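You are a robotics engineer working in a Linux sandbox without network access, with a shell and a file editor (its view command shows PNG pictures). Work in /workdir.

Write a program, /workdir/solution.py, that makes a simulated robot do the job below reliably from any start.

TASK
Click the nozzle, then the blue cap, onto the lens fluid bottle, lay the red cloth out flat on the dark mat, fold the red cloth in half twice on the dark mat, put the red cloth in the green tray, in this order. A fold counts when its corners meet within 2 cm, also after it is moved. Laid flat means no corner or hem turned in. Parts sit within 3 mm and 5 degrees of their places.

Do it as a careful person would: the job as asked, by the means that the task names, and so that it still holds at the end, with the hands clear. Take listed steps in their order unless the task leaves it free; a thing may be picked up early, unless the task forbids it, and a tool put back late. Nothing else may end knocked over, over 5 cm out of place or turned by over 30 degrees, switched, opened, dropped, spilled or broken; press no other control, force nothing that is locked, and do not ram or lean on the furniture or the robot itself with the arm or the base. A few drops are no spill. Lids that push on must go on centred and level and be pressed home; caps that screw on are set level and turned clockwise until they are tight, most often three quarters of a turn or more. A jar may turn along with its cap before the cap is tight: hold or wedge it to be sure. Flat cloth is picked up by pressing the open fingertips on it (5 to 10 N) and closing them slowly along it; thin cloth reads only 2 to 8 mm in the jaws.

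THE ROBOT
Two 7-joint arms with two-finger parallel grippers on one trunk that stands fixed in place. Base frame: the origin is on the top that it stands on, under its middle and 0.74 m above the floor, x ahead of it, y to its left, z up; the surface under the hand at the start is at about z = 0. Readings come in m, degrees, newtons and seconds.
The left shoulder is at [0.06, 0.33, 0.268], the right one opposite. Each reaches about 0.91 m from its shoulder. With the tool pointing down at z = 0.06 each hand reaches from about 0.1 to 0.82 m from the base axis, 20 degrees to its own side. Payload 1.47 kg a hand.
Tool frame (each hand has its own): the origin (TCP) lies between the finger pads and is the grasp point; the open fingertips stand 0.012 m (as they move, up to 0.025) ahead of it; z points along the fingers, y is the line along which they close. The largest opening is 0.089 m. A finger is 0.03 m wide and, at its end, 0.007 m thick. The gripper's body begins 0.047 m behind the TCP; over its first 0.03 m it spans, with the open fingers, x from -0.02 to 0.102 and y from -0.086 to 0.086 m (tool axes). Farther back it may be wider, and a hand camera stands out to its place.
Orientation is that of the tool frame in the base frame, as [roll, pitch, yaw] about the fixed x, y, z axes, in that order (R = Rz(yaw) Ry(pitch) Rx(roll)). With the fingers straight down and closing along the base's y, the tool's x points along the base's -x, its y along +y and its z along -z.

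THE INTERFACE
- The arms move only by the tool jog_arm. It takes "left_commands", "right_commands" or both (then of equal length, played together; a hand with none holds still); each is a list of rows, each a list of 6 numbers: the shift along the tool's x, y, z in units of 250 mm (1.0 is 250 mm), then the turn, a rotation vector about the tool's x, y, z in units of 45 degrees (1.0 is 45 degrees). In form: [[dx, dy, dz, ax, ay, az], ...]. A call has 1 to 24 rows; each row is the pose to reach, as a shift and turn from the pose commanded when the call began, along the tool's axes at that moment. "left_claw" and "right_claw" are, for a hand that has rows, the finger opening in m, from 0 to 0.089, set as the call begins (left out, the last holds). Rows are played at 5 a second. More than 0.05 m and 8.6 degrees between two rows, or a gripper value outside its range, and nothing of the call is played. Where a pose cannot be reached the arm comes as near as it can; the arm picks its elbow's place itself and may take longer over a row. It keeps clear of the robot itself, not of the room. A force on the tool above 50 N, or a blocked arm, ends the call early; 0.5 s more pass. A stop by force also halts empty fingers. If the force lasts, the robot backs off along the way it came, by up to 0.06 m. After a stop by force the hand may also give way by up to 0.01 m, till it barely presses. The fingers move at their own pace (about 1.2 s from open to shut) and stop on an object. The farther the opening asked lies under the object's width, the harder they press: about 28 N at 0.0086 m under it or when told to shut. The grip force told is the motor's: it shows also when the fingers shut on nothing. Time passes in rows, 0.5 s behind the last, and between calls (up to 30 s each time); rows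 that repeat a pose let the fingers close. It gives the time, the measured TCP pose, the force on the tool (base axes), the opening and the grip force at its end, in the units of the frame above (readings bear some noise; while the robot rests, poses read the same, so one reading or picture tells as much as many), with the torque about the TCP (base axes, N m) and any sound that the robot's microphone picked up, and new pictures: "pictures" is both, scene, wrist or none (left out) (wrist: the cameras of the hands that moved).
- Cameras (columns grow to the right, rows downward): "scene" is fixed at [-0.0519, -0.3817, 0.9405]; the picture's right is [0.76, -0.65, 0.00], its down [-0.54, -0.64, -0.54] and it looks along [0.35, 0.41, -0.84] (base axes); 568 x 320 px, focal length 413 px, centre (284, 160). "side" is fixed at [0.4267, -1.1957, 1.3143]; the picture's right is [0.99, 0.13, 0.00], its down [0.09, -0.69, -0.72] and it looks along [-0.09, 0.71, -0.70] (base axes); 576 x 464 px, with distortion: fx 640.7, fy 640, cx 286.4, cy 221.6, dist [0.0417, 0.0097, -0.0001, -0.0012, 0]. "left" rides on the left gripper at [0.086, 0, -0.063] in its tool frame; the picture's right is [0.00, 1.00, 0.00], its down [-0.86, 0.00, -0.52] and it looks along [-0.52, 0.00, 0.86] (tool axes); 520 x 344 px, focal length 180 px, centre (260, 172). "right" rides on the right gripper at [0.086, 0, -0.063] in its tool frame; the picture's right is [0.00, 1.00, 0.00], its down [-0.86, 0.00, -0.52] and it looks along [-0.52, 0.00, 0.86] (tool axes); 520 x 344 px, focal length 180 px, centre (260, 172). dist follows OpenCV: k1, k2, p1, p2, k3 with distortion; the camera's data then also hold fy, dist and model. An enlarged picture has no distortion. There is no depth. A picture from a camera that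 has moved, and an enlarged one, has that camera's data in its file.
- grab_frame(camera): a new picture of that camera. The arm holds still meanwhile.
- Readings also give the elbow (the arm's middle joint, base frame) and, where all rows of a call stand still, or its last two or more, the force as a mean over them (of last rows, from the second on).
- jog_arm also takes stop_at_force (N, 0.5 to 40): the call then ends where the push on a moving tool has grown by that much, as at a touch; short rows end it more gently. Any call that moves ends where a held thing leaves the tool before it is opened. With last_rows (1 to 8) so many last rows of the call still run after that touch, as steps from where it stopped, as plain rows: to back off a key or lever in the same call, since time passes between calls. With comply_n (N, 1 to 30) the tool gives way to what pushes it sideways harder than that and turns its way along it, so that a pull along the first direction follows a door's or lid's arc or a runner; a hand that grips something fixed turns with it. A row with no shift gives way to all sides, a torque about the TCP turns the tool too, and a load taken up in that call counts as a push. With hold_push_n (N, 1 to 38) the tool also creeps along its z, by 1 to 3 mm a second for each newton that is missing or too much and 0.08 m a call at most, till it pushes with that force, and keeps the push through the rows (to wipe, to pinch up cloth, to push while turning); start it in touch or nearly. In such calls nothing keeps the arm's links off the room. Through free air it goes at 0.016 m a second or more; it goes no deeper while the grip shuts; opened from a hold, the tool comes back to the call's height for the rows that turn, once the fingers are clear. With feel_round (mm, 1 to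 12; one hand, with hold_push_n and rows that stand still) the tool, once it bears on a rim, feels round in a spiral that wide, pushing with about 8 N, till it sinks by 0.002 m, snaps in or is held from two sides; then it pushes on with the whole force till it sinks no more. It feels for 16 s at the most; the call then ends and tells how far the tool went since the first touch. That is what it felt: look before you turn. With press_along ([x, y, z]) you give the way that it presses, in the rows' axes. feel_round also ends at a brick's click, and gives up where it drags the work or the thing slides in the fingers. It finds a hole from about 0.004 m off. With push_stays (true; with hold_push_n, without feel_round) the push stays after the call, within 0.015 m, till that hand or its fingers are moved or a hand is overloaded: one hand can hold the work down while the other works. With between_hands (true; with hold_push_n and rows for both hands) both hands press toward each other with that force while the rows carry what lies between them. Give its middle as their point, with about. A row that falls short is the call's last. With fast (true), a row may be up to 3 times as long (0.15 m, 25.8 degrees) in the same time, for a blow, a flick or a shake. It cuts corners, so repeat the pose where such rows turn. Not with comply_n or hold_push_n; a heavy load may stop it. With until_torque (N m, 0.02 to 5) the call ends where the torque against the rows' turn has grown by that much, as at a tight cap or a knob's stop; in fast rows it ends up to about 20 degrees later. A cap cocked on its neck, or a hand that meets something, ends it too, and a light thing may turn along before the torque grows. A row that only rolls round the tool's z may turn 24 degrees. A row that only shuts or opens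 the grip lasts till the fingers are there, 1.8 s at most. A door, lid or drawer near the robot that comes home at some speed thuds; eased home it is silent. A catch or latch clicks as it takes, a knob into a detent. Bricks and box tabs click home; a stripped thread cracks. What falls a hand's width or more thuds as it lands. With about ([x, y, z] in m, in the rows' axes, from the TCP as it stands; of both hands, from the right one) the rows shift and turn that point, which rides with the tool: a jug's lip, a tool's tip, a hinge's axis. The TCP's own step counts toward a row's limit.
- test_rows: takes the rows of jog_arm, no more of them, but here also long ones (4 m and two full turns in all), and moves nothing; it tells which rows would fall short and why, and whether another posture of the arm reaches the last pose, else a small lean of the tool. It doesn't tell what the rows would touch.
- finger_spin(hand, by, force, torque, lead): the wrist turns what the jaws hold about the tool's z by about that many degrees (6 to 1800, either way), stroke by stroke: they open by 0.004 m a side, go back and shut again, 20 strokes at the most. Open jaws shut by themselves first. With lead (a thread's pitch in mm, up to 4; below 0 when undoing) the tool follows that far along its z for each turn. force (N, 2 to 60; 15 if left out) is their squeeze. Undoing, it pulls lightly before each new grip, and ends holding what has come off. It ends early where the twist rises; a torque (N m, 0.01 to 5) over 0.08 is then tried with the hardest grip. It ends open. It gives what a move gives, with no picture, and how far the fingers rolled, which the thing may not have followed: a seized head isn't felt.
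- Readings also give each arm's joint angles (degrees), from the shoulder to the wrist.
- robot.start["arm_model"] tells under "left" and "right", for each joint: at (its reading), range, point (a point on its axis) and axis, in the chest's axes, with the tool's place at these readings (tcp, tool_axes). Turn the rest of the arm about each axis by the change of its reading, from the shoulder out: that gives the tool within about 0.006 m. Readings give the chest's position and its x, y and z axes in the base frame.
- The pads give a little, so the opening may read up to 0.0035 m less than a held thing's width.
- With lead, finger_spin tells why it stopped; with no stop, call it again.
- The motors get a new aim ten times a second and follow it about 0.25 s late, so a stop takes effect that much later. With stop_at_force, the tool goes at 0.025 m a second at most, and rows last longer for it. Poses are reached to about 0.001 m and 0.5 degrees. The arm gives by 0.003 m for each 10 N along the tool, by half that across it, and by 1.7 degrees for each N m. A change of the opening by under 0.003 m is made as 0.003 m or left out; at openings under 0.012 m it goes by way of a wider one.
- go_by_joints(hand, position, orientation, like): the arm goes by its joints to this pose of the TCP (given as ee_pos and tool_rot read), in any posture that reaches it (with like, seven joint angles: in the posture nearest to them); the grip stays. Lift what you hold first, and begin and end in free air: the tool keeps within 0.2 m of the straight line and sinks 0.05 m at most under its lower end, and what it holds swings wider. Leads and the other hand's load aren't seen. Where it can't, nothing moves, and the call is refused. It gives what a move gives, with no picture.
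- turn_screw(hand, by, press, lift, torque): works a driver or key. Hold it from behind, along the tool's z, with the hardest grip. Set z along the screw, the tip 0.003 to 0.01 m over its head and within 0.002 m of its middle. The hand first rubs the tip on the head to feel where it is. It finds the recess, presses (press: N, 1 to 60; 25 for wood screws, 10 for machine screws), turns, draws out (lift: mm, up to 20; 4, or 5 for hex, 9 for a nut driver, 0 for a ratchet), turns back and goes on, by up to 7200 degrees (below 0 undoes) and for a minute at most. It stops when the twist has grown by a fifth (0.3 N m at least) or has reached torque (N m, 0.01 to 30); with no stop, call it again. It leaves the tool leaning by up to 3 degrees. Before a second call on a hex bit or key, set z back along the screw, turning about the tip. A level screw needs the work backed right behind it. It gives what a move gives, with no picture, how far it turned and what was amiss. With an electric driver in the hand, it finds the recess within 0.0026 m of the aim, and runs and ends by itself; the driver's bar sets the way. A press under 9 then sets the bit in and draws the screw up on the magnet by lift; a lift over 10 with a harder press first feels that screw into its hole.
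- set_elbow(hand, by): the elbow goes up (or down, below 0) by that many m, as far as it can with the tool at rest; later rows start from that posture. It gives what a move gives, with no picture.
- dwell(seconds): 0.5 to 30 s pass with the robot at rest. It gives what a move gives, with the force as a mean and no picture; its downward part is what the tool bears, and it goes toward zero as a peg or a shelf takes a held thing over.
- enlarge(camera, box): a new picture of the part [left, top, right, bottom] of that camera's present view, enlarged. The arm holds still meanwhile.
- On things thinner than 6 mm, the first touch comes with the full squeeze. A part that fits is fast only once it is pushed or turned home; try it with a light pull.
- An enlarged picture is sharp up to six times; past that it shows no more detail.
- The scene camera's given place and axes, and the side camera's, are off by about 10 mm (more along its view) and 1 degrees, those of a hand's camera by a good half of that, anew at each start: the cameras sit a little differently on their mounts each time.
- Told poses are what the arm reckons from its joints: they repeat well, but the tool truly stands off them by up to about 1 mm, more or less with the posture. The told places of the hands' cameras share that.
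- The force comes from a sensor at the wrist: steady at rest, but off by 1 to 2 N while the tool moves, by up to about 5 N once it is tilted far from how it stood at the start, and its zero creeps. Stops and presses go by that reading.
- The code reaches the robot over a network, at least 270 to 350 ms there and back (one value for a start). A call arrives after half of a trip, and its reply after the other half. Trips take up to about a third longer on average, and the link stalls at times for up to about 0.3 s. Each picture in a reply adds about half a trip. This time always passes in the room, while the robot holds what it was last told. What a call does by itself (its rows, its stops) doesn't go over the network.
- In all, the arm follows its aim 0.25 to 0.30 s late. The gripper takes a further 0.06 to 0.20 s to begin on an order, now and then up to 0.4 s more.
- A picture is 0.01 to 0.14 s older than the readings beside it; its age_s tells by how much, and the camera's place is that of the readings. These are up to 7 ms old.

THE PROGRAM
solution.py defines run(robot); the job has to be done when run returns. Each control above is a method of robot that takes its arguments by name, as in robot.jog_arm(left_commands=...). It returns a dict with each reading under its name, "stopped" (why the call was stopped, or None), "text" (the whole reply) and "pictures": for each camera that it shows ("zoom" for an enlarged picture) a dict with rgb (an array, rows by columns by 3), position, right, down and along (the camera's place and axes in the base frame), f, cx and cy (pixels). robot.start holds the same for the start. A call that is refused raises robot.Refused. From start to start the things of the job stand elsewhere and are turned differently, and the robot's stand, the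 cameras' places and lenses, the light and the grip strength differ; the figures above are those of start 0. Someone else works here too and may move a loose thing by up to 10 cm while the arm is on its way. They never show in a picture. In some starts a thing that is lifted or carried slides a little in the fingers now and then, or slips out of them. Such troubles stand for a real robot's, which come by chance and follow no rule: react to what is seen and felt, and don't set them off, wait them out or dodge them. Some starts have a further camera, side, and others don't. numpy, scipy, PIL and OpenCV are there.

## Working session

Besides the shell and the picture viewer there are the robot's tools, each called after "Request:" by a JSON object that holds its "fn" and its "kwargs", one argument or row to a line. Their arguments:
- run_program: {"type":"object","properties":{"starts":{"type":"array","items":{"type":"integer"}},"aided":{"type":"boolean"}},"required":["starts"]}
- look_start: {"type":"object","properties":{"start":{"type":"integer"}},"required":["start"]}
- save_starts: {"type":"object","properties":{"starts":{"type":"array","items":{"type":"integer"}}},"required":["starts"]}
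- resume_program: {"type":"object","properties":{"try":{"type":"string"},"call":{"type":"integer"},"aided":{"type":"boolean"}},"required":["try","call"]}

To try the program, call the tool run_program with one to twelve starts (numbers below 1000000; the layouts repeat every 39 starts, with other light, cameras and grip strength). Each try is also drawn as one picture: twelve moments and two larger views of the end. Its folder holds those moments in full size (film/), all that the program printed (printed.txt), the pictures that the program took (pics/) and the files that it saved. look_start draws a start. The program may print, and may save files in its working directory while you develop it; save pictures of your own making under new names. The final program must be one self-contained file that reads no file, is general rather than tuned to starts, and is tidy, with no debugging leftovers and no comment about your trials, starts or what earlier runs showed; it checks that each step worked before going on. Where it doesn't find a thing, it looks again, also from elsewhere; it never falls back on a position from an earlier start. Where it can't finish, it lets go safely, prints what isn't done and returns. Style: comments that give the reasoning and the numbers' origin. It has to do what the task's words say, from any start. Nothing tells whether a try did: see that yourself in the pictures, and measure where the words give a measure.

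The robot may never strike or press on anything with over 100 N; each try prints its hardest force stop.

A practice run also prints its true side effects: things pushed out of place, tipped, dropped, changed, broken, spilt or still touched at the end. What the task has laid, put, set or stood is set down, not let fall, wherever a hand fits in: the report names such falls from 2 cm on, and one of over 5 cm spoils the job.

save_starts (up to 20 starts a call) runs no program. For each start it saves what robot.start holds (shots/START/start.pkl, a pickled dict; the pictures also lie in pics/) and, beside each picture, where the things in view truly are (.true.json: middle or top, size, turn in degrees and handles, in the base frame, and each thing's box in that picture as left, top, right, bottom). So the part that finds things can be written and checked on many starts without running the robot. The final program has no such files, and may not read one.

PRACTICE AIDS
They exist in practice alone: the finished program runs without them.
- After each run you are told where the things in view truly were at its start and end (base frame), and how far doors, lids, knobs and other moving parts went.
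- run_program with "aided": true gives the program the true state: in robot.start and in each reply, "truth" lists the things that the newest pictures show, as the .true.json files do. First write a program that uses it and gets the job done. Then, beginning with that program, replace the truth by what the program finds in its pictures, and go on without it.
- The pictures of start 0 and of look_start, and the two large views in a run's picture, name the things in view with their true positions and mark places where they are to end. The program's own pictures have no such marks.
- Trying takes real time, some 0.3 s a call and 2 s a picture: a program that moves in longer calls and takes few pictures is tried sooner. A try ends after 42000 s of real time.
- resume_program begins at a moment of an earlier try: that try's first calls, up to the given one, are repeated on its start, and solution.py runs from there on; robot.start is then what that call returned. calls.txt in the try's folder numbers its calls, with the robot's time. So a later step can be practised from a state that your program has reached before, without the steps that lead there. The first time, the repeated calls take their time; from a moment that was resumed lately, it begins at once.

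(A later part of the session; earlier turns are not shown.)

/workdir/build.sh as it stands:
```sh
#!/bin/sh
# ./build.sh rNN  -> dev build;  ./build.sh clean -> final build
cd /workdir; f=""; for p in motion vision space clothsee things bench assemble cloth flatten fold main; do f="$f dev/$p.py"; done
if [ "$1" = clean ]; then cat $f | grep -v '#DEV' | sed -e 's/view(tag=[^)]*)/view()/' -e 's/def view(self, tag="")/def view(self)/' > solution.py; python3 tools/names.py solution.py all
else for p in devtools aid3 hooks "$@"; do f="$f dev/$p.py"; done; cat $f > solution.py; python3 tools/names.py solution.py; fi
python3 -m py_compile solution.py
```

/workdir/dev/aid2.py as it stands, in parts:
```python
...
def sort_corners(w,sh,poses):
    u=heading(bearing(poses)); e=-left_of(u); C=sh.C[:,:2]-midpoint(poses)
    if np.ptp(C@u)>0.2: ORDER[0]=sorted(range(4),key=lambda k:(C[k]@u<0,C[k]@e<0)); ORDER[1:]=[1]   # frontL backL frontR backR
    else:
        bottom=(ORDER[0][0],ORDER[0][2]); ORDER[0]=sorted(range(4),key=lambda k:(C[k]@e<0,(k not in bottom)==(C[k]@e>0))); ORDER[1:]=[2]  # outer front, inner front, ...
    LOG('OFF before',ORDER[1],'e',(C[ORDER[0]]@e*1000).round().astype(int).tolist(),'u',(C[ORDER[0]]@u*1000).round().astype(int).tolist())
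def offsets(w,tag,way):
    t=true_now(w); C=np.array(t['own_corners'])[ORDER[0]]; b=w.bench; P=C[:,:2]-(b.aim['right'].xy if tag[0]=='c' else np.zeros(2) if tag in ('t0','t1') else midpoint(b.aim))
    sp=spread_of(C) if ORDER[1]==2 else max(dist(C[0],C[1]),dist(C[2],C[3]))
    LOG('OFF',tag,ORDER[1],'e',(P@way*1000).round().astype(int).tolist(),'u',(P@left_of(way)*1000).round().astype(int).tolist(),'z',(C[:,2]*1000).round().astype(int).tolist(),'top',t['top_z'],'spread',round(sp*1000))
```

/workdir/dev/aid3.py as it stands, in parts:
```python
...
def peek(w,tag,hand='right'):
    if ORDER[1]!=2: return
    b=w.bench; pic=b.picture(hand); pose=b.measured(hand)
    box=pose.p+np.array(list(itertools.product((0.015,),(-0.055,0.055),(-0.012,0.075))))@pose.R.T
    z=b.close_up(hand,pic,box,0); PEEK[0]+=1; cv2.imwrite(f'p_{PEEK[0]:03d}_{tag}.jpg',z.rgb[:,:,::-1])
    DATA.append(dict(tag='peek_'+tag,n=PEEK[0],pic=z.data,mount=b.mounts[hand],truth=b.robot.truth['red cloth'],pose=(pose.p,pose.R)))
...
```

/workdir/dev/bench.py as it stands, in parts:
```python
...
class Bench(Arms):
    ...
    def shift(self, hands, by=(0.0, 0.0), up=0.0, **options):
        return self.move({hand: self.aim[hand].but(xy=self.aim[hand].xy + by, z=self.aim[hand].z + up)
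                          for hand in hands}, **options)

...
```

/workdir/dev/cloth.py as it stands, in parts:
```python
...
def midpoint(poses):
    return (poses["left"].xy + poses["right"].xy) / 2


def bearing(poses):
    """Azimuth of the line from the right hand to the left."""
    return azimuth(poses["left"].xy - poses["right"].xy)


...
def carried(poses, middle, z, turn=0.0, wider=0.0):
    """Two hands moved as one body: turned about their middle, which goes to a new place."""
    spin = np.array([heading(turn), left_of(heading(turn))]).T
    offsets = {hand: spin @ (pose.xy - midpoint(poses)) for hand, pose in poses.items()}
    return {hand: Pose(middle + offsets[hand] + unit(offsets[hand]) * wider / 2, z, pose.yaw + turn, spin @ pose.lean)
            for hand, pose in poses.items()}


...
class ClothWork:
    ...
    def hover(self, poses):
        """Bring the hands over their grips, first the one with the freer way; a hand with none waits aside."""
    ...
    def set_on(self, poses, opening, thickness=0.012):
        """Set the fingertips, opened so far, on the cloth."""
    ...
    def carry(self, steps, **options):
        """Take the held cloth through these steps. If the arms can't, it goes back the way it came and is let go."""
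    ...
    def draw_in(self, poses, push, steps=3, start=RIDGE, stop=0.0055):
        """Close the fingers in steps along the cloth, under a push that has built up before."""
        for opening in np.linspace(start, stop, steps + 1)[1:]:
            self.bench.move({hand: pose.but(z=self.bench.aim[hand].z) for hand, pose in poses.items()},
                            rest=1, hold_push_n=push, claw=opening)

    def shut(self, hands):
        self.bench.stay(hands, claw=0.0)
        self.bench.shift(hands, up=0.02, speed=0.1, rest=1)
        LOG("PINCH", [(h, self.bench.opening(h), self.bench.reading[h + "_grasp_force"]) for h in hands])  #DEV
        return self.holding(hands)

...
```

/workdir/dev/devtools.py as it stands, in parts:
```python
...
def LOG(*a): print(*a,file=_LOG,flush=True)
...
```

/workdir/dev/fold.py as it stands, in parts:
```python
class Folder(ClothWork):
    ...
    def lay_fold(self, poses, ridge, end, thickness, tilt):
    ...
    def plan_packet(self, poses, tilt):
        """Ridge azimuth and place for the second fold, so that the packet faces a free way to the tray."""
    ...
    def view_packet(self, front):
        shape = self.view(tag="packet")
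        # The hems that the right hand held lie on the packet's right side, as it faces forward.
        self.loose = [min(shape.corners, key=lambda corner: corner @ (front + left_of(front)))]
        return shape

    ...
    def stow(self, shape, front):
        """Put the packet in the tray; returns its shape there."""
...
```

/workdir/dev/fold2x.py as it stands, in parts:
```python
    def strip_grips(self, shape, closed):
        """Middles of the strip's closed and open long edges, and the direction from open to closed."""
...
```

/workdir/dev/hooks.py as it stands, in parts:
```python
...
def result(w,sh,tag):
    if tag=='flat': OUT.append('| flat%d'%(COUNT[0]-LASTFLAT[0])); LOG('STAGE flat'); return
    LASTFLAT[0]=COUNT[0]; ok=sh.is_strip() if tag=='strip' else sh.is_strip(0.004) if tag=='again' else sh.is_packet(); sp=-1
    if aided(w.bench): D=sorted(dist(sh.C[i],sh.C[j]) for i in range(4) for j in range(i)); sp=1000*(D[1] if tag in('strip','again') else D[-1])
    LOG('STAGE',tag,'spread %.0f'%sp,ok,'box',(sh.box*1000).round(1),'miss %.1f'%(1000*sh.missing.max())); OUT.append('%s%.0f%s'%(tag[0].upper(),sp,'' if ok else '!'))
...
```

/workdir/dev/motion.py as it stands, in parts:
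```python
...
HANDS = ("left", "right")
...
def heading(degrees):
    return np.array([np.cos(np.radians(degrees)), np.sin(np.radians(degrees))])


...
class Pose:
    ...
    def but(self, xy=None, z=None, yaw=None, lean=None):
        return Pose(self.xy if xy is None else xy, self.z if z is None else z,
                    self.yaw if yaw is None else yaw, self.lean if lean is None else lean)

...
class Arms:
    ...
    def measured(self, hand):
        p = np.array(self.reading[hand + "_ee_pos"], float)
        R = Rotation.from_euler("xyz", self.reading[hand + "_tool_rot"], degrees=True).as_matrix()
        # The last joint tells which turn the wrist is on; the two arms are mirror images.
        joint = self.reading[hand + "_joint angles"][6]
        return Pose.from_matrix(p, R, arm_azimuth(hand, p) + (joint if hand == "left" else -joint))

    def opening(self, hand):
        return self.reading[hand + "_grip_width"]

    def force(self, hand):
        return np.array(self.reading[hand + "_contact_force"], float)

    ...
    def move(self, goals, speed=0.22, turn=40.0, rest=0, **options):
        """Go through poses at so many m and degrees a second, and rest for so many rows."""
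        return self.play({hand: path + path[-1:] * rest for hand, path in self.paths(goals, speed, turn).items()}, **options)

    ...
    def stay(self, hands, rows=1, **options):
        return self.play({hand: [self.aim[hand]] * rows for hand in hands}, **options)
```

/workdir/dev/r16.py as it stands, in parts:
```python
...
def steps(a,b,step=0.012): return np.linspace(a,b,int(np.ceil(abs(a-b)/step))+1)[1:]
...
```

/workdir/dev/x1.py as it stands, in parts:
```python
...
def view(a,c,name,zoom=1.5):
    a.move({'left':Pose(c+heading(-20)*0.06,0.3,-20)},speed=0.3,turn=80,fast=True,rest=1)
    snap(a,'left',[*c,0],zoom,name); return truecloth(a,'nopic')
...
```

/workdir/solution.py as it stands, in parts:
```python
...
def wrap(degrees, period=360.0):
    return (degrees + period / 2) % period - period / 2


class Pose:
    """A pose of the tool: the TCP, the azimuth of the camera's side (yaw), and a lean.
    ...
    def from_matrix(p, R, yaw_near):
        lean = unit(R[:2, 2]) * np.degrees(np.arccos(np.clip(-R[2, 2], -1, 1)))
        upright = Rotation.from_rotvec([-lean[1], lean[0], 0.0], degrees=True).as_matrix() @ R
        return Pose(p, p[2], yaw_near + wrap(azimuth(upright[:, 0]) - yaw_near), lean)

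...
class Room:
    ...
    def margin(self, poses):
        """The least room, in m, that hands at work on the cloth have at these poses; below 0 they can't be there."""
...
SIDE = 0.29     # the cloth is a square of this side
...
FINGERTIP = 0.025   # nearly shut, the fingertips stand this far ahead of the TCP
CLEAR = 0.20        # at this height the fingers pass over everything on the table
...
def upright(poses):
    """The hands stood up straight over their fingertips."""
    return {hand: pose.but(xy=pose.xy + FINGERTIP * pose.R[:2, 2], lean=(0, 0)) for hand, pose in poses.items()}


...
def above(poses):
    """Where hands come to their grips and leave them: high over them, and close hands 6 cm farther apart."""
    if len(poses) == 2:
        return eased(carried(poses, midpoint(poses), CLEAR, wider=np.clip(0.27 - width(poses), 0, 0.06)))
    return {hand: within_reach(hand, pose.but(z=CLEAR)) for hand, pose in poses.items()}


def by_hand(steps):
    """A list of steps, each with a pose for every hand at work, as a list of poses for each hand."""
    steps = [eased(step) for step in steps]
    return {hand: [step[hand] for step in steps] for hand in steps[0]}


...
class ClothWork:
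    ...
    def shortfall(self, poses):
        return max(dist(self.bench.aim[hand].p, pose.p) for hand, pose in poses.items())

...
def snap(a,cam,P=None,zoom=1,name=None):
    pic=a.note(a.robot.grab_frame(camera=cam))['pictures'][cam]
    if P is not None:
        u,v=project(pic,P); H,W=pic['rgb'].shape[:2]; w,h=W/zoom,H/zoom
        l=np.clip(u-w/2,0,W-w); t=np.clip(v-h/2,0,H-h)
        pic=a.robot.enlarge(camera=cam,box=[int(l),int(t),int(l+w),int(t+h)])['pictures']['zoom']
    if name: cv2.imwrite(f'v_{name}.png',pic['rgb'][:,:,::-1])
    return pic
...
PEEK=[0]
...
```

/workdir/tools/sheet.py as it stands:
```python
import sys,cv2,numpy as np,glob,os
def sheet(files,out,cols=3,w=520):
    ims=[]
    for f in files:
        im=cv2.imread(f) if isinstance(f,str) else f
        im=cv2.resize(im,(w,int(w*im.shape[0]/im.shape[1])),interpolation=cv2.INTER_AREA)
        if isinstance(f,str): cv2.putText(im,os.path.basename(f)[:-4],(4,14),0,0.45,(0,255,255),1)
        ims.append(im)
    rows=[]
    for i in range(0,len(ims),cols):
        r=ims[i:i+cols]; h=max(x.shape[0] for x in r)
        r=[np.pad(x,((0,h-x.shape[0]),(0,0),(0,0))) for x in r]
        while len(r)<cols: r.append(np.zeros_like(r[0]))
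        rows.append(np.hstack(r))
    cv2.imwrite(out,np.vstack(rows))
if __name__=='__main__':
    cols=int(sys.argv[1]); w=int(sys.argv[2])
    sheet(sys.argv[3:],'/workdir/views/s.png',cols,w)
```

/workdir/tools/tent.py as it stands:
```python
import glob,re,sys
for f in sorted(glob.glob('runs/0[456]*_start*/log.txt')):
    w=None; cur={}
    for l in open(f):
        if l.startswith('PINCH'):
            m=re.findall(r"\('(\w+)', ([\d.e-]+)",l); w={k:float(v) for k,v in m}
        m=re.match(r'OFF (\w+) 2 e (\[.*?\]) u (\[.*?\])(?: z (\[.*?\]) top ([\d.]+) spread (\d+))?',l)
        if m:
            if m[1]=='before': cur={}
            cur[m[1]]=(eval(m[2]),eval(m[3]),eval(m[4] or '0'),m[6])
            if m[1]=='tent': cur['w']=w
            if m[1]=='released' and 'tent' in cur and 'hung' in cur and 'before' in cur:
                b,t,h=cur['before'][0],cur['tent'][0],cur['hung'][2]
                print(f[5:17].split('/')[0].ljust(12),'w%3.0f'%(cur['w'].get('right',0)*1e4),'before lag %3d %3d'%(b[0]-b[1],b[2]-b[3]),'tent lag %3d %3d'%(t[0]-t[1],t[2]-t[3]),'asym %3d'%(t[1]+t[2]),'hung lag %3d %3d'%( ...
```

```bash
cd /workdir
cat > dev/r30.py <<'E'
RESUME='051_start10'
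def st(fo,tag,pk=False):
    b=fo.bench; offsets(fo,tag,fo.e); LOG('ST %-6s z%.1f F%.0f w %.0f %.0f g%.0f %.0f'%(tag,b.measured('right').z*1000,b.force('right')[2],b.opening('left')*1e4,b.opening('right')*1e4,b.reading['left_grasp_force'],b.reading['right_grasp_force']))
    if pk: peek(fo,tag)
def experiment(fo,closed,s):
    b=fo.bench; shape=fo.view(tag='strip'); line=fo.strip_line; fo.strip_line=lambda sh,c: line(sh,c,s.get('share',0.5))
    room,poses=fo.strip_grips(shape,closed,s.get('inset',0.013)); fo.e=heading(bearing(poses)-90); pk=s.get('pk',0)
    ORDER[2]=sorted(range(4),key=lambda k:((shape.C[k,:2]-midpoint(poses))@fo.e<0,shape.C[k,2])); sort_corners(fo,shape,poses)
    plan=next(filter(None,(fo.plan_packet(poses,tilt) for tilt in (s.get('tilt',40),25,15,0))),None)
    fo.hover(poses); op=s.get('op',0.043); F=s.get('F',7); fo.set_on(poses,op); b.stay(HANDS,3,hold_push_n=F); fo.draw_in(poses,F,3,op); fo.shut(HANDS); st(fo,'pinch')
    H,d=s.get('H',0.07),s.get('d',0.016)
    fo.carry([carried(poses,midpoint(poses),H)],speed=0.08,rest=1); st(fo,'tent',pk)
    for hand in s.get('hands',('right','left')):
        b.stay([hand],2,claw=s.get('op2',0.035)); st(fo,'open',pk and hand=='right')
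        b.shift([hand],up=-d,speed=0.05,rest=1); st(fo,'down',pk and hand=='right')
        b.stay([hand],claw=0.0); st(fo,'shut',pk and hand=='right')
    OUT.append('w%.0f/%.0f'%(b.opening('left')*1e4,b.opening('right')*1e4))
    front=fo.lay_fold(poses,*plan); shape=fo.view_packet(front); result(fo,shape,'packet')
    if s.get('stow'): fo.stow(shape,front)
E
cat > queue.txt <<'E'
inset=0.025,op=0.045,pk=1
E
./build.sh r30 res2; sed -n '/def shift/,/^$/p;/def stay/,/^$/p;/def move/,/^$/p' dev/motion.py
```

```text
    def move(self, goals, speed=0.22, turn=40.0, rest=0, **options):
        """Go through poses at so many m and degrees a second, and rest for so many rows."""
        return self.play({hand: path + path[-1:] * rest for hand, path in self.paths(goals, speed, turn).items()}, **options)

    def stay(self, hands, rows=1, **options):
        return self.play({hand: [self.aim[hand]] * rows for hand in hands}, **options)
```

Request:
{"fn": "resume_program", "kwargs": {
  "try": "051_start10",
  "call": 119,
  "aided": true
}}

```text
start 10: the program ran to its end; ended at 315 s after 54 calls; force stops 0; side effects: none; picture: runs/063_start10/film.png
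truly, at the start (base frame, m): lens fluid bottle middle [0.244, -0.098, 0.037], turned -67.0 degrees; white dropper nozzle middle [0.056, -0.167, 0.014], turned -65.0 degrees; blue dropper cap middle [0.172, -0.03, 0.01], turned 47.0 degrees; red cloth middle [0.238, -0.243, 0.017], its own corners [[0.153, -0.178, 0.005], [0.189, -0.248, 0.001], [0.229, -0.37, 0.001], [0.372, -0.255, 0.001]], 31% lying open; dark mat top [0.355, 0.23, 0.0], turned 90.0 degrees; cloth tray top [0.526, -0.136, 0.004], turned -94.0 degrees; pegged wooden platter middle [0.255, -0.57, 0.019], turned -90.0 degrees; iron carousel foot middle [0.265, -0.825, 0.042], turned -90.0 degrees; red spindle knob middle [0.07, -0.665, 0.01], turned 90.0 degrees; grey lens cup middle [0.07, -0.755, 0.011], turned 90.0 degrees; brass collar middle [0.07, -0.585, 0.004], turned 90.0 degrees; green tray middle [0.526, -0.136, 0.011], turned -94.0 degrees; nylon glide ring middle [0.07, -0.495, 0.006], turned 90.0 degrees; yellow-taped lens middle [0.265, -0.99, 0.024], turned -70.0 degrees; blue-taped lens middle [0.165, -0.99, 0.029], turned -80.0 degrees
truly, at the end (base frame, m): lens fluid bottle middle [0.244, -0.098, 0.037], turned -67.0 degrees; white dropper nozzle middle [0.056, -0.167, 0.014], turned -65.0 degrees; blue dropper cap middle [0.172, -0.03, 0.01], turned 47.0 degrees; red cloth middle [0.342, 0.14, 0.003], its own corners [[0.255, 0.191, 0.001], [0.254, 0.187, 0.002], [0.247, 0.161, 0.007], [0.254, 0.162, 0.001]], 28% lying open; dark mat top [0.355, 0.23, 0.0], turned 90.0 degrees; cloth tray top [0.526, -0.136, 0.004], turned -94.0 degrees; green tray middle [0.526, -0.136, 0.011], turned -94.0 degrees; pegged wooden platter middle [0.255, -0.57, 0.019], turned -90.0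 degrees
inset=0.025,op=0.045,pk=1
w27/23 P32! t314
```

```bash
cd /workdir; grep -E '^(OFF|ST|PACKET|STAGE|EXC)' runs/063_start10/log.txt | cut -c1-170; ls runs/063_start10/*.jpg; python3 tools/sheet.py 3 500 runs/063_start10/p_*.jpg runs/063_start10/v_*.jpg
```

```text
OFF before 2 e [150, 143, -147, -142] u [-76, -79, -78, -76]
PACKET cost 35 30 [0.3812 0.0767] turn 4 tilt 40
OFF pinch 2 e [140, 129, -128, -129] u [-70, -72, -77, -73] z [1, 3, 5, 1] top 0.035 spread 269
ST pinch  z43.2 F-0 w 23 19 g28 28
OFF tent 2 e [127, 117, -116, -117] u [-69, -71, -77, -74] z [1, 3, 5, 1] top 0.061 spread 244
ST tent   z70.1 F-0 w 23 19 g28 28
OFF open 2 e [125, 114, -114, -116] u [-69, -71, -77, -73] z [1, 3, 5, 1] top 0.059 spread 241
ST open   z69.8 F-0 w 23 350 g28 0
OFF down 2 e [125, 114, -114, -116] u [-69, -71, -77, -73] z [1, 3, 5, 1] top 0.059 spread 241
ST down   z53.7 F0 w 23 350 g28 0
OFF shut 2 e [121, 112, -112, -114] u [-70, -71, -77, -73] z [1, 3, 5, 1] top 0.059 spread 235
ST shut   z53.8 F0 w 23 23 g28 28
OFF open 2 e [121, 112, -113, -114] u [-70, -71, -78, -73] z [1, 3, 4, 1] top 0.054 spread 235
ST open   z53.8 F0 w 346 23 g0 28
OFF down 2 e [121, 112, -113, -114] u [-70, -71, -78, -73] z [1, 3, 4, 1] top 0.054 spread 235
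ST down   z53.8 F0 w 346 23 g0 28
OFF shut 2 e [121, 111, -112, -113] u [-70, -71, -75, -70] z [1, 3, 4, 1] top 0.055 spread 234
ST shut   z53.9 F0 w 27 23 g27 28
OFF hung 2 e [-24, -21, -55, -34] u [-55, -65, -76, -60] z [23, 44, 59, 32] top 0.184 spread 52
OFF laid 2 e [-156, -132, -134, -153] u [-52, -67, -74, -55] z [1, 1, 6, 2] top 0.034 spread 31
OFF released 2 e [-149, -125, -127, -146] u [-52, -67, -74, -55] z [1, 1, 7, 2] top 0.028 spread 32
STAGE packet spread 32 False box [155.7 167.4] miss 20.8
runs/063_start10/p_001_tent.jpg
runs/063_start10/p_002_open.jpg
runs/063_start10/p_003_down.jpg
runs/063_start10/p_004_shut.jpg
runs/063_start10/v_01strip.jpg
runs/063_start10/v_02packet.jpg
```

View /workdir/views/s.png

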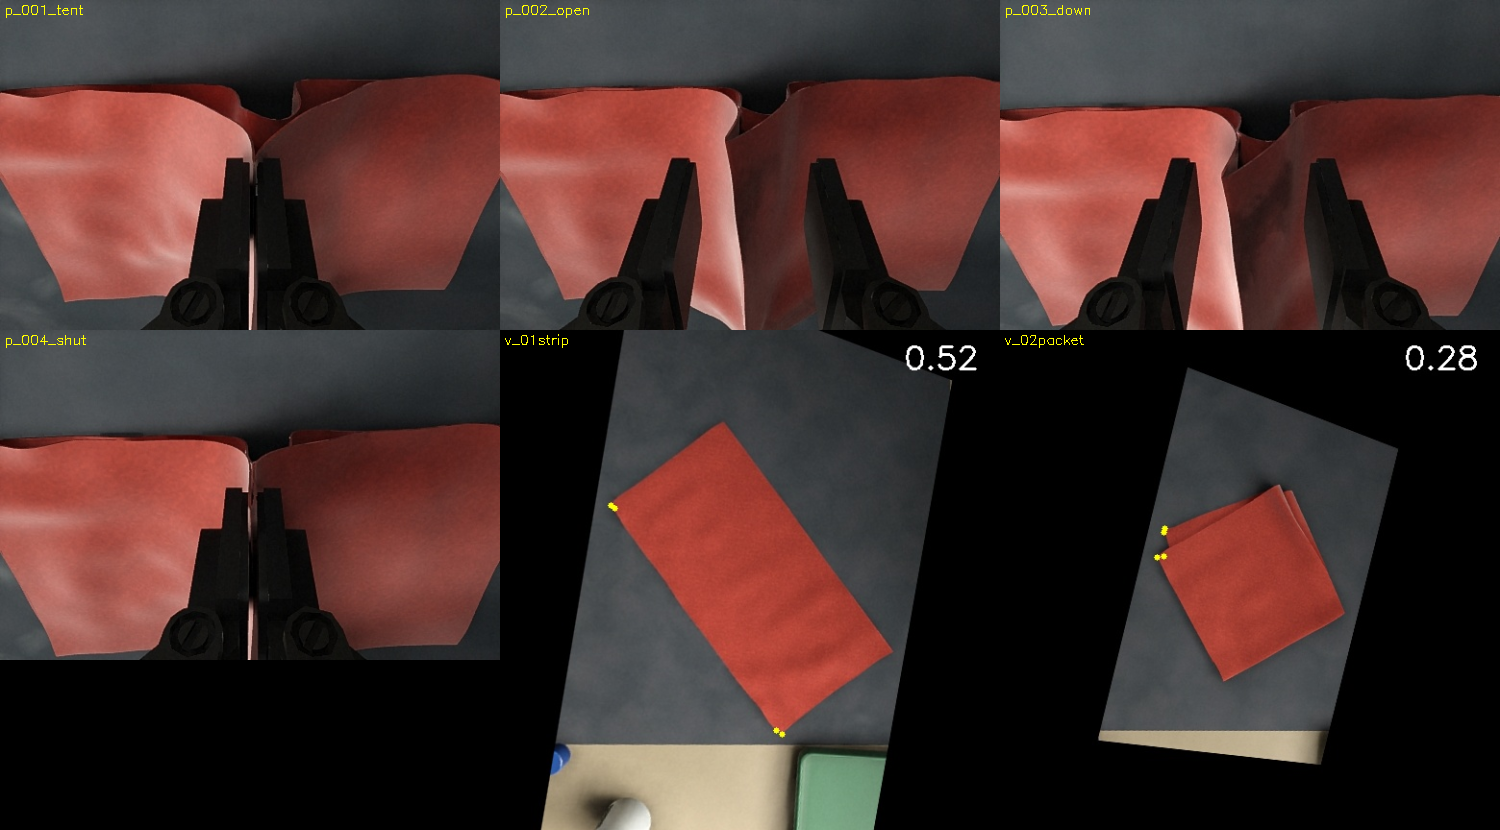

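```bash
cd /workdir && python3 - <<'E'
s=open('dev/r30.py').read()
s=s.replace("H,d=s.get('H',0.07),s.get('d',0.016)","H,H2,zf=s.get('H',0.07),s.get('H2',0.052),s.get('zf',0.029)")
s=s.replace("st(fo,'tent',pk)\n","st(fo,'tent')\n    fo.carry([carried(poses,midpoint(poses),H2)],speed=0.08,rest=1); st(fo,'low',pk)\n")
s=s.replace("b.shift([hand],up=-d,speed=0.05,rest=1)","b.move({hand:poses[hand].but(z=zf)},speed=0.05,rest=1)").replace("s.get('op2',0.035)); st(fo,'open',pk and hand=='right')","s.get('op2',0.045))")
open('dev/r30.py','w').write(s)
E
cat > queue.txt <<'E'
inset=0.025,op=0.045,pk=1
E
./build.sh r30 res2
```

```text
(no output)
```

Request:
{"fn": "resume_program", "kwargs": {
  "try": "051_start10",
  "call": 119,
  "aided": true
}}

```text
start 10: the program ran to its end; ended at 323 s after 52 calls; force stops 0; side effects: none; picture: runs/064_start10/film.png
truly, at the start (base frame, m): lens fluid bottle middle [0.244, -0.098, 0.037], turned -67.0 degrees; white dropper nozzle middle [0.056, -0.167, 0.014], turned -65.0 degrees; blue dropper cap middle [0.172, -0.03, 0.01], turned 47.0 degrees; red cloth middle [0.238, -0.243, 0.017], its own corners [[0.153, -0.178, 0.005], [0.189, -0.248, 0.001], [0.229, -0.37, 0.001], [0.372, -0.255, 0.001]], 31% lying open; dark mat top [0.355, 0.23, 0.0], turned 90.0 degrees; cloth tray top [0.526, -0.136, 0.004], turned -94.0 degrees; pegged wooden platter middle [0.255, -0.57, 0.019], turned -90.0 degrees; iron carousel foot middle [0.265, -0.825, 0.042], turned -90.0 degrees; red spindle knob middle [0.07, -0.665, 0.01], turned 90.0 degrees; grey lens cup middle [0.07, -0.755, 0.011], turned 90.0 degrees; brass collar middle [0.07, -0.585, 0.004], turned 90.0 degrees; green tray middle [0.526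, -0.136, 0.011], turned -94.0 degrees; nylon glide ring middle [0.07, -0.495, 0.006], turned 90.0 degrees; yellow-taped lens middle [0.265, -0.99, 0.024], turned -70.0 degrees; blue-taped lens middle [0.165, -0.99, 0.029], turned -80.0 degrees
truly, at the end (base frame, m): lens fluid bottle middle [0.244, -0.098, 0.037], turned -67.0 degrees; white dropper nozzle middle [0.056, -0.167, 0.014], turned -65.0 degrees; blue dropper cap middle [0.172, -0.03, 0.01], turned 47.0 degrees; red cloth middle [0.346, 0.127, 0.005], its own corners [[0.257, 0.184, 0.001], [0.267, 0.171, 0.004], [0.253, 0.14, 0.006], [0.254, 0.14, 0.001]], 27% lying open; dark mat top [0.355, 0.23, 0.0], turned 90.0 degrees; cloth tray top [0.526, -0.136, 0.004], turned -94.0 degrees; green tray middle [0.526, -0.136, 0.011], turned -94.0 degrees; pegged wooden platter middle [0.255, -0.57, 0.019], turned -90.0 degrees
inset=0.025,op=0.045,pk=1
w27/27 P44! t322
```

```bash
cd /workdir && cat > tools/last.sh <<'E'
#!/bin/sh
d=$(ls -d runs/${1:-*}_start* | tail -1); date; echo $d; grep -E "^(OFF|ST|STAGE|EXC)" $d/log.txt | grep -vE "${2:-zzz}" | cut -c1-130; python3 tools/sheet.py 4 400 $d/p_*.jpg $d/v_*[ty].jpg
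E
chmod +x tools/last.sh; tools/last.sh
```

```text
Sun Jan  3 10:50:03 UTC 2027
runs/064_start10
OFF before 2 e [150, 143, -147, -142] u [-76, -79, -78, -76]
OFF pinch 2 e [140, 129, -128, -130] u [-69, -72, -76, -73] z [1, 3, 5, 1] top 0.035 spread 270
ST pinch  z42.4 F0 w 23 19 g28 28
OFF tent 2 e [125, 115, -116, -118] u [-70, -73, -77, -73] z [1, 3, 5, 1] top 0.06 spread 243
ST tent   z70.2 F0 w 23 19 g28 27
OFF low 2 e [126, 115, -118, -118] u [-70, -73, -77, -73] z [1, 3, 4, 1] top 0.043 spread 244
ST low    z51.8 F0 w 23 19 g28 27
OFF down 2 e [126, 115, -117, -113] u [-70, -73, -75, -75] z [1, 3, 3, 1] top 0.042 spread 243
ST down   z29.4 F0 w 23 452 g28 0
OFF shut 2 e [125, 99, -100, -96] u [-70, -80, -83, -82] z [1, 1, 3, 1] top 0.041 spread 226
ST shut   z30.0 F2 w 23 27 g28 28
OFF down 2 e [125, 98, -101, -96] u [-70, -80, -83, -82] z [1, 1, 3, 1] top 0.043 spread 227
ST down   z29.8 F1 w 445 27 g0 28
OFF shut 2 e [126, 101, -102, -97] u [-59, -72, -79, -77] z [1, 1, 3, 1] top 0.044 spread 228
ST shut   z29.8 F1 w 27 27 g7 28
OFF hung 2 e [-29, -23, -63, -35] u [-55, -73, -83, -52] z [34, 61, 96, 57] top 0.195 spread 76
OFF laid 2 e [-149, -112, -112, -132] u [-54, -78, -80, -52] z [1, 1, 7, 4] top 0.045 spread 46
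OFF released 2 e [-142, -105, -106, -126] u [-54, -78, -79, -52] z [1, 1, 6, 4] top 0.034 spread 44
STAGE packet spread 44 False box [153.6 171.1] miss 26.0
```

View /workdir/views/s.png

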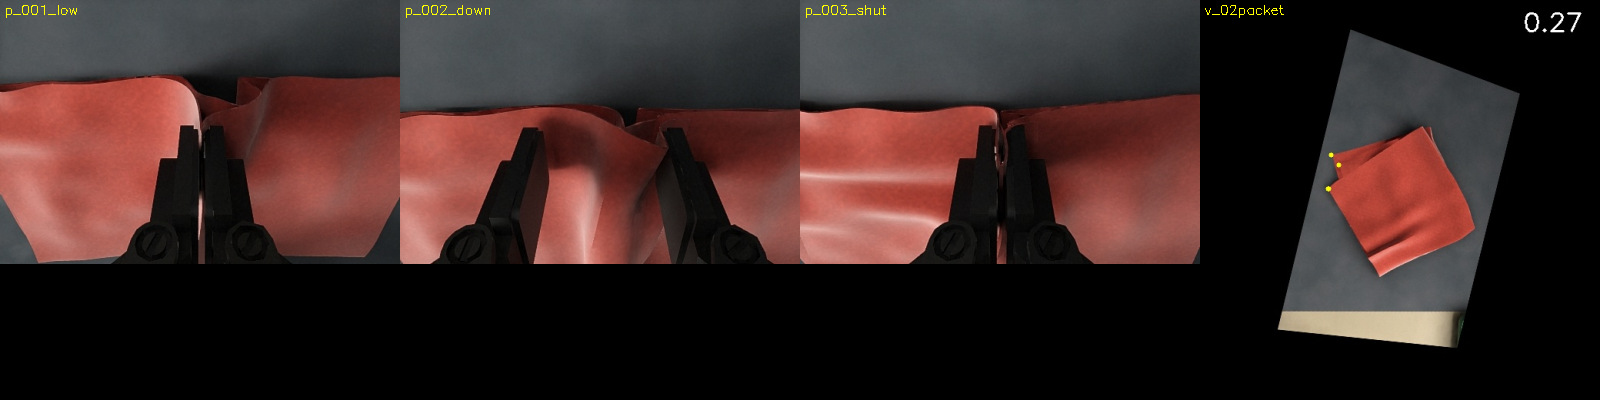

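```bash
cd /workdir && python3 - <<'E'
import cv2,numpy as np,glob
ims=[]
for f in ['runs/063_start10/p_001_tent.jpg','runs/063_start10/p_003_down.jpg','runs/063_start10/p_004_shut.jpg']+sorted(glob.glob('runs/064_start10/p_*.jpg')):
    im=cv2.imread(f)[60:210,180:340]; im=(255*(im/255.)**0.6).astype(np.uint8); ims.append(cv2.resize(im,None,fx=3,fy=3,interpolation=cv2.INTER_CUBIC))
cv2.imwrite('views/s.png',np.vstack([np.hstack(ims[:3]),np.hstack(ims[3:])]))
E
```

```text
(no output)
```

View /workdir/views/s.png

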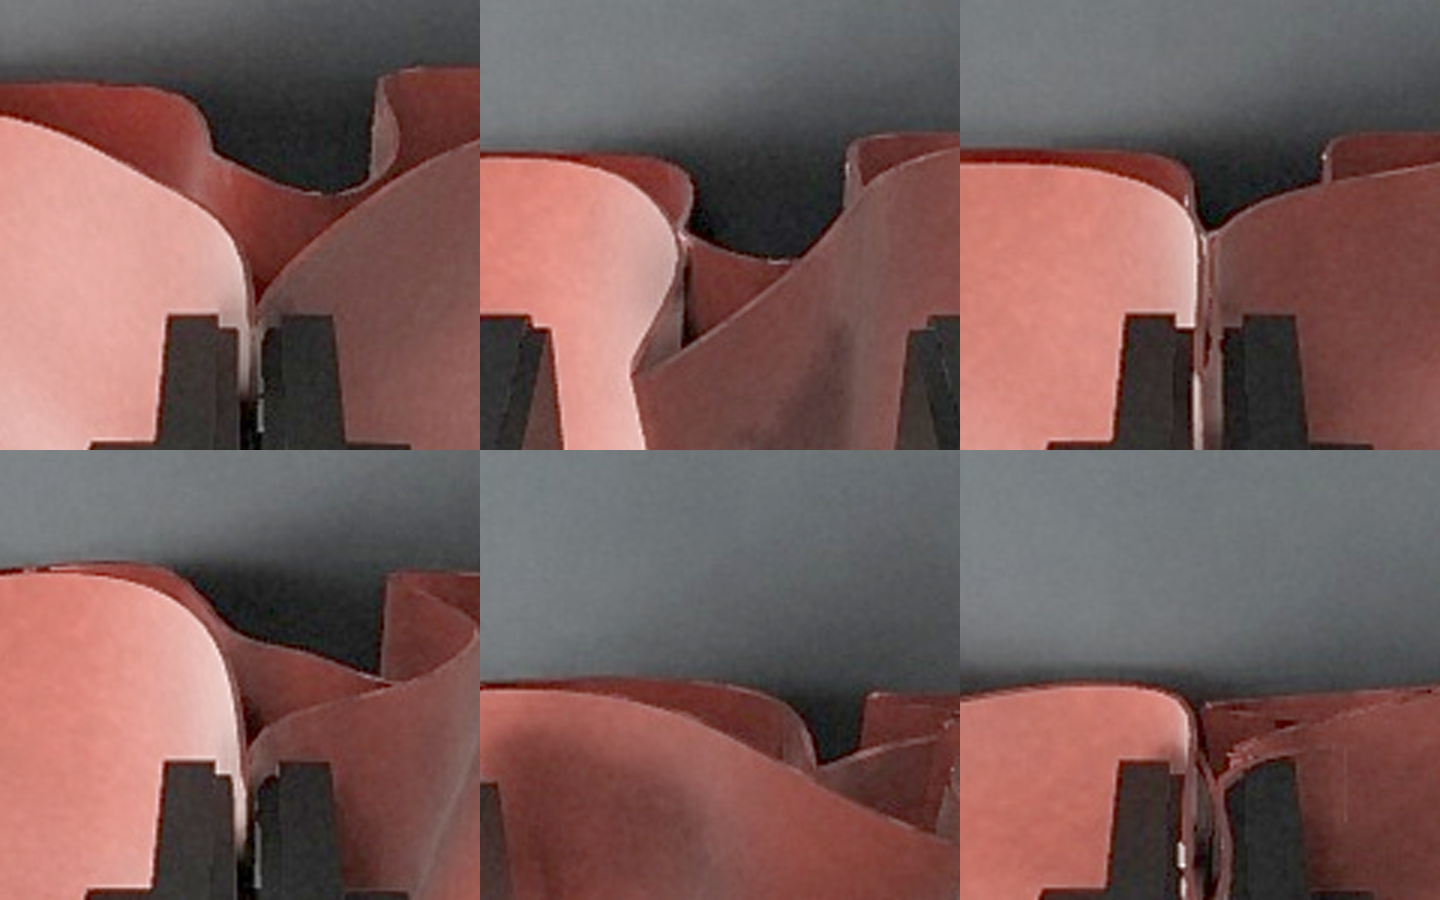

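```bash
cd /workdir
grep -n "def snap" -A14 dev/devtools.py | head -30; grep -n "def close_up" -A22 dev/bench.py; grep -n "class Pose" -A48 dev/motion.py; grep -h "^OFF" runs/052_start10/log.txt | head -8 | cut -c1-140; cat dev/r23.py | head -14 | cut -c1-260
```

```text
31:def snap(a,cam,P=None,zoom=1,name=None):
32-    pic=a.note(a.robot.grab_frame(camera=cam))['pictures'][cam]
33-    if P is not None:
34-        u,v=project(pic,P); H,W=pic['rgb'].shape[:2]; w,h=W/zoom,H/zoom
35-        l=np.clip(u-w/2,0,W-w); t=np.clip(v-h/2,0,H-h)
36-        pic=a.robot.enlarge(camera=cam,box=[int(l),int(t),int(l+w),int(t+h)])['pictures']['zoom']
37-    if name: cv2.imwrite(f'v_{name}.png',pic['rgb'][:,:,::-1])
38-    return pic
39-def variant(robot):
40-    return int(abs(robot.start['right_ee_pos'][0]*1e4+robot.start['left_ee_pos'][1]*1e4))
79:    def close_up(self, hand, picture, points, border=8):
80-        """An enlarged picture of the part of the present view that holds these points."""
81-        pixels = picture.project(points)
82-        low = np.maximum(pixels.min(axis=0) - border, 0)
83-        high = np.minimum(pixels.max(axis=0) + border, picture.rgb.shape[1::-1])
84-        box = [int(edge) for edge in (*low, *high)]
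85-        data = self.robot.enlarge(camera=hand, box=box)["pictures"]["zoom"]
86-        return Picture({**data, "position": picture.data["position"]}, self.mounts[hand])
87-
88-    def look(self, hand, xy, height, yaw):
89-        if self.room.mat is not None:
90-            # The walls behind the mat and to its left leave no room to look from farther out.
91-            xy = np.minimum(xy, self.room.mat.middle + (0.17, 0.25))
92-        # Nor can the arm fold up so far as to look down close by its shoulder.
93-        xy = xy + heading(arm_azimuth(hand, xy)) * max(0.2 - arm_radius(hand, xy), 0)
94-        self.park(OTHER[hand])
95-        self.go(hand, camera_over(hand, xy, height, yaw))
96-        return self.picture(hand)
97-
98-    def survey(self):
99-        """Find the mat and the tray, and calibrate both hand cameras on the mat's edges."""
100-        self.park("left")
101-        views = []
51:class Pose:
52-    """A pose of the tool: the TCP, the azimuth of the camera's side (yaw), and a lean.
53-
54-    The yaw is not wrapped, so it also says which way round the wrist has to turn. The lean is a
55-    level vector, in degrees, toward which the fingers point away from straight down.
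56-    """
57-
58-    def __init__(self, xy, z, yaw, lean=(0.0, 0.0)):
59-        self.p = np.array([xy[0], xy[1], z], float)
60-        self.yaw = float(yaw)
61-        self.lean = np.array(lean, float)
62-
63-    @property
64-    def xy(self):
65-        return self.p[:2]
66-
67-    @property
68-    def z(self):
69-        return self.p[2]
70-
71-    @property
72-    def R(self):
73-        tip = Rotation.from_rotvec([self.lean[1], -self.lean[0], 0.0], degrees=True)
74-        return (tip * Rotation.from_euler("xyz", [180, 0, self.yaw], degrees=True)).as_matrix()
75-
76-    @staticmethod
77-    def from_matrix(p, R, yaw_near):
78-        lean = unit(R[:2, 2]) * np.degrees(np.arccos(np.clip(-R[2, 2], -1, 1)))
79-        upright = Rotation.from_rotvec([-lean[1], lean[0], 0.0], degrees=True).as_matrix() @ R
80-        return Pose(p, p[2], yaw_near + wrap(azimuth(upright[:, 0]) - yaw_near), lean)
81-
82-    def but(self, xy=None, z=None, yaw=None, lean=None):
83-        return Pose(self.xy if xy is None else xy, self.z if z is None else z,
84-                    self.yaw if yaw is None else yaw, self.lean if lean is None else lean)
85-
86-    def toward(self, other, t):
87-        p = self.p + (other.p - self.p) * t
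88-        return Pose(p, p[2], self.yaw + (other.yaw - self.yaw) * t,
89-                    self.lean + (other.lean - self.lean) * t)
90-
91-
92-def arm_azimuth(hand, xy):
93-    return azimuth(np.asarray(xy)[:2] - SHOULDER[hand][:2])
94-
95-
96-def arm_radius(hand, xy):
97-    return dist(np.asarray(xy)[:2], SHOULDER[hand][:2])
98-
99-
OFF hung 2 e [5, 17, 28, 41] u [113, 139, -32, -56] z [129, 182, 1, 10] top 0.218 spread 261
OFF laid 2 e [-45, 13, -171, -149] u [113, 134, -29, -44] z [1, 13, 1, 1] top 0.054 spread 247
OFF released 2 e [-40, 17, -164, -143] u [115, 141, -29, -44] z [1, 1, 1, 1] top 0.027 spread 248
RESUME='051_start10'
def shot(w,tag,hand,pts=None):
    b=w.bench; pic=b.picture(hand); z=pic if pts is None else b.close_up(hand,pic,pts,0); PEEK[0]+=1; cv2.imwrite(f'p_{PEEK[0]:03d}_{tag}.jpg',z.rgb[:,:,::-1])
    DATA.append(dict(tag='shot_'+tag,n=PEEK[0],pic=z.data,mount=b.mounts[hand],truth=b.robot.truth.get('red cloth'),aim={k:(p.p,p.yaw,p.lean) for k,p in b.aim.items()}))
def fixed(w,tag,P,cam='scene',zoom=3):
    b=w.bench
    if cam not in b.robot.start['pictures'] and cam!='scene': return
    pic=snap(b,cam,P,zoom); PEEK[0]+=1; cv2.imwrite(f'p_{PEEK[0]:03d}_{tag}.jpg',pic['rgb'][:,:,::-1])
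def where(w,tag,A,way):
    b=w.bench; b.note(b.robot.grab_frame(camera='scene')); C=np.array(b.robot.truth['red cloth']['own_corners'])[ORDER[0]]; P=(C-A)*1000
    LOG('WH',tag,'w',(P[:,:2]@way).round().astype(int).tolist(),'n',(P[:,:2]@-left_of(way)).round().astype(int).tolist(),'z',P[:,2].round().astype(int).tolist(),'spread',round(1000*spread_of(C)))
def box_at(p,r): return p+np.array(list(itertools.product((-r,r),repeat=3)))
def experiment(fo,closed,s):
    b=fo.bench; shape=fo.view(tag='strip'); hem,edge=fo.strip_line(shape,closed); across=unit(edge-hem)
```

```bash
cd /workdir && cat > dev/r31.py <<'E'
RESUME='051_start10'
def fixed(w,tag,P,cam='scene',zoom=3):
    pic=snap(w.bench,cam,P,zoom); PEEK[0]+=1; cv2.imwrite(f'p_{PEEK[0]:03d}_{tag}.jpg',pic['rgb'][:,:,::-1])
def st(fo,tag,pk=False):
    b=fo.bench; offsets(fo,tag,heading(bearing(b.aim)-90))
    if pk: fixed(fo,tag,np.array([*midpoint(b.aim),0.1]))
def rigid(poses,middle,height,turn=0,slope=0,tilt=0):
    "both hands as one body about the middle of their fingertips"
    tips={h:p.p+FINGERTIP*p.R[:,2] for h,p in poses.items()}
    for t in tips.values(): t[2]=0
    mid=(tips['left']+tips['right'])/2; a=bearing(poses)
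    R=Rotation.from_euler('z',turn,degrees=True)*Rotation.from_rotvec([*heading(a)*tilt,0],degrees=True)*Rotation.from_rotvec([*heading(a-90)*slope,0],degrees=True); R=R.as_matrix(); out={}
    for h,p in poses.items():
        M=R@p.R; out[h]=Pose.from_matrix(np.array([*middle,height])+R@(tips[h]-mid)-FINGERTIP*M[:,2],M,p.yaw+turn)
    return out
def experiment(fo,closed,s):
    b=fo.bench; shape=fo.view(tag='strip'); line=fo.strip_line; fo.strip_line=lambda sh,c: line(sh,c,s.get('share',0.5))
    room,poses=fo.strip_grips(shape,closed,s.get('inset',0.013)); fo.e=heading(bearing(poses)-90); pk=s.get('pk',0)
    ORDER[2]=sorted(range(4),key=lambda k:((shape.C[k,:2]-midpoint(poses))@fo.e<0,shape.C[k,2])); sort_corners(fo,shape,poses)
    ridge,end,th,tilt=next(filter(None,(fo.plan_packet(poses,tilt) for tilt in (s.get('tilt',40),25,15,0))),None)
    fo.hover(poses); op=s.get('op',0.043); F=s.get('F',7); fo.set_on(poses,op); b.stay(HANDS,3,hold_push_n=F); fo.draw_in(poses,F,3,op); fo.shut(HANDS); st(fo,'pinch')
    OUT.append('w%.0f/%.0f'%(b.opening('left')*1e4,b.opening('right')*1e4))
    mid=midpoint(upright(poses)); way=heading(ridge-90); turn=wrap(ridge-bearing(poses)); S=s.get('slopes',[30])
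    def go(steps,**k):
        LOG('ST room',[round(1000*fo.room.margin(x)) for x in steps]); b.move({h:[x[h] for x in steps] for h in HANDS},**k); LOG('ST short %.0f'%(1000*fo.shortfall(steps[-1])))
    go([rigid(poses,mid,0.025+0.06*np.sin(np.radians(S[0]*t)),0,S[0]*t) for t in (0.5,1)]+[rigid(poses,mid,0.19,0,S[0])],speed=0.1,turn=25,rest=2)
    for a in S: go([rigid(poses,mid,0.19,0,a)],turn=20,rest=4); st(fo,'s%d'%a,pk)
    L=s.get('lay') or ((0.235,0.18,1,S[-1]),(0.225,0.145,1,S[-1]),(0.16,0.115,1,S[-1]*0.7),(0.065,0.042,1,S[-1]*0.2),(0.022,0.015,1,0))
    go([rigid(poses,mid+(end-way*0.235-mid)*t,0.19,turn*t,S[-1]) for t in np.linspace(0,1,5)]+[rigid(poses,end-way*L[0][0],L[0][1],turn,L[0][3],tilt*L[0][2])],speed=0.1,turn=25,rest=3); st(fo,'hung',pk)
    lay=[rigid(poses,end-way*a,h,turn,sl,tilt*t) for a,h,t,sl in L[1:]]
    go(lay,speed=0.12,turn=30,rest=1); st(fo,'laid')
    brush={h:p.but(xy=p.xy+way*0.033,z=p.z+0.004) for h,p in lay[-1].items()}
    b.stay(HANDS,2,claw=0.022); b.move(by_hand([brush,carried(brush,midpoint(brush),0.09)]),speed=0.08); b.move(above(carried(poses,midpoint(brush)-way*0.04,CLEAR,turn))); st(fo,'released')
    fo.room.things['cloth']=end-way*SIDE/4; shape=fo.view_packet(way); result(fo,shape,'packet')
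E
cat > queue.txt <<'E'
inset=0.02,op=0.045,pk=1,slopes=[35,50,35,20,0,20,35]
E
./build.sh r31 res2; python3 - <<'E'
exec(open('solution.py').read())
P={'left':Pose((0.4,0.2),0.025,90,(0,-10)),'right':Pose((0.4,0.08),0.025,-90)}
for k in (dict(slope=30),dict(tilt=40)):
    o=rigid(P,(0.4,0.14),0.19,**k); print(k,{h:(p.p.round(3),round(p.yaw),p.lean.round()) for h,p in o.items()})
E
```

```text
{'slope': 30} {'left': (array([0.4  , 0.182, 0.242]), 90, array([ 0., 20.])), 'right': (array([0.4  , 0.077, 0.183]), -90, array([-0., 30.]))}
{'tilt': 40} {'left': (array([0.416, 0.202, 0.209]), 94, array([-40., -11.])), 'right': (array([0.416, 0.082, 0.209]), -90, array([-40.,   0.]))}
```

Request:
{"fn": "resume_program", "kwargs": {
  "try": "051_start10",
  "call": 119,
  "aided": true
}}

```text
start 10: the program ran to its end; ended at 332 s after 63 calls; force stops 0; side effects: none; picture: runs/065_start10/film.png
truly, at the start (base frame, m): lens fluid bottle middle [0.244, -0.098, 0.037], turned -67.0 degrees; white dropper nozzle middle [0.056, -0.167, 0.014], turned -65.0 degrees; blue dropper cap middle [0.172, -0.03, 0.01], turned 47.0 degrees; red cloth middle [0.238, -0.243, 0.017], its own corners [[0.153, -0.178, 0.005], [0.189, -0.248, 0.001], [0.229, -0.37, 0.001], [0.372, -0.255, 0.001]], 31% lying open; dark mat top [0.355, 0.23, 0.0], turned 90.0 degrees; cloth tray top [0.526, -0.136, 0.004], turned -94.0 degrees; pegged wooden platter middle [0.255, -0.57, 0.019], turned -90.0 degrees; iron carousel foot middle [0.265, -0.825, 0.042], turned -90.0 degrees; red spindle knob middle [0.07, -0.665, 0.01], turned 90.0 degrees; grey lens cup middle [0.07, -0.755, 0.011], turned 90.0 degrees; brass collar middle [0.07, -0.585, 0.004], turned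 90.0 degrees; green tray middle [0.526, -0.136, 0.011], turned -94.0 degrees; nylon glide ring middle [0.07, -0.495, 0.006], turned 90.0 degrees; yellow-taped lens middle [0.265, -0.99, 0.024], turned -70.0 degrees; blue-taped lens middle [0.165, -0.99, 0.029], turned -80.0 degrees
truly, at the end (base frame, m): lens fluid bottle middle [0.244, -0.098, 0.037], turned -67.0 degrees; white dropper nozzle middle [0.056, -0.167, 0.014], turned -65.0 degrees; blue dropper cap middle [0.172, -0.03, 0.01], turned 47.0 degrees; red cloth middle [0.371, 0.333, 0.005], its own corners [[0.303, 0.381, 0.012], [0.298, 0.39, 0.001], [0.276, 0.362, 0.013], [0.291, 0.374, 0.001]], 29% lying open; dark mat top [0.355, 0.23, 0.0], turned 90.0 degrees; cloth tray top [0.526, -0.136, 0.004], turned -94.0 degrees; green tray middle [0.526, -0.136, 0.011], turned -94.0 degrees; pegged wooden platter middle [0.255, -0.57, 0.019], turned -90.0 degrees; folded green t-shirt middle [0.255, 0.601, 0.03], turned -89.0 degrees
inset=0.02,op=0.045,pk=1,slopes=[35,50,35,20,0,20,35]
w23/19 P38! t331
```

```bash
cd /workdir && tools/last.sh
```

```text
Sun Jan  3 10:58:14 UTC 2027
runs/065_start10
OFF before 2 e [150, 143, -147, -142] u [-74, -77, -75, -74]
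OFF pinch 2 e [138, 127, -127, -130] u [-70, -72, -75, -69] z [1, 3, 4, 1] top 0.034 spread 268
ST room [11, 11, 11]
ST short 0
ST room [11]
ST short 0
OFF s35 2 e [4, 17, -22, -5] u [37, 17, 17, 41] z [33, 44, 44, 35] top 0.237 spread 39
ST room [11]
ST short 0
OFF s50 2 e [18, 19, -7, 14] u [76, 56, 50, 73] z [46, 51, 50, 48] top 0.25 spread 37
ST room [11]
ST short 0
OFF s35 2 e [9, 14, -19, 2] u [42, 17, 16, 42] z [33, 45, 44, 36] top 0.238 spread 39
ST room [11]
ST short 0
OFF s20 2 e [2, 11, -25, -6] u [13, -22, -24, 13] z [25, 47, 47, 29] top 0.223 spread 50
ST room [11]
ST short 0
OFF s0 2 e [-4, 4, -29, -13] u [-9, -68, -78, -7] z [14, 61, 66, 19] top 0.205 spread 90
ST room [11]
ST short 0
OFF s20 2 e [1, 12, -31, -9] u [30, -22, -26, 30] z [23, 48, 49, 27] top 0.223 spread 70
ST room [11]
ST short 0
OFF s35 2 e [8, 14, -25, -1] u [57, 18, 18, 57] z [33, 44, 45, 36] top 0.238 spread 53
ST room [11, 12, -9, -43, -46, -37]
ST short 41
OFF hung 2 e [9, 22, -24, -2] u [50, 15, 13, 52] z [31, 43, 45, 34] top 0.237 spread 52
ST room [-28, -19, -6, -1]
ST short 0
OFF laid 2 e [-150, -147, -140, -159] u [-48, -62, -80, -50] z [12, 1, 13, 1] top 0.025 spread 38
OFF released 2 e [-144, -141, -136, -154] u [-46, -60, -78, -48] z [12, 1, 13, 1] top 0.019 spread 38
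STAGE packet spread 38 False box [163.9 165.8] miss 15.4
```

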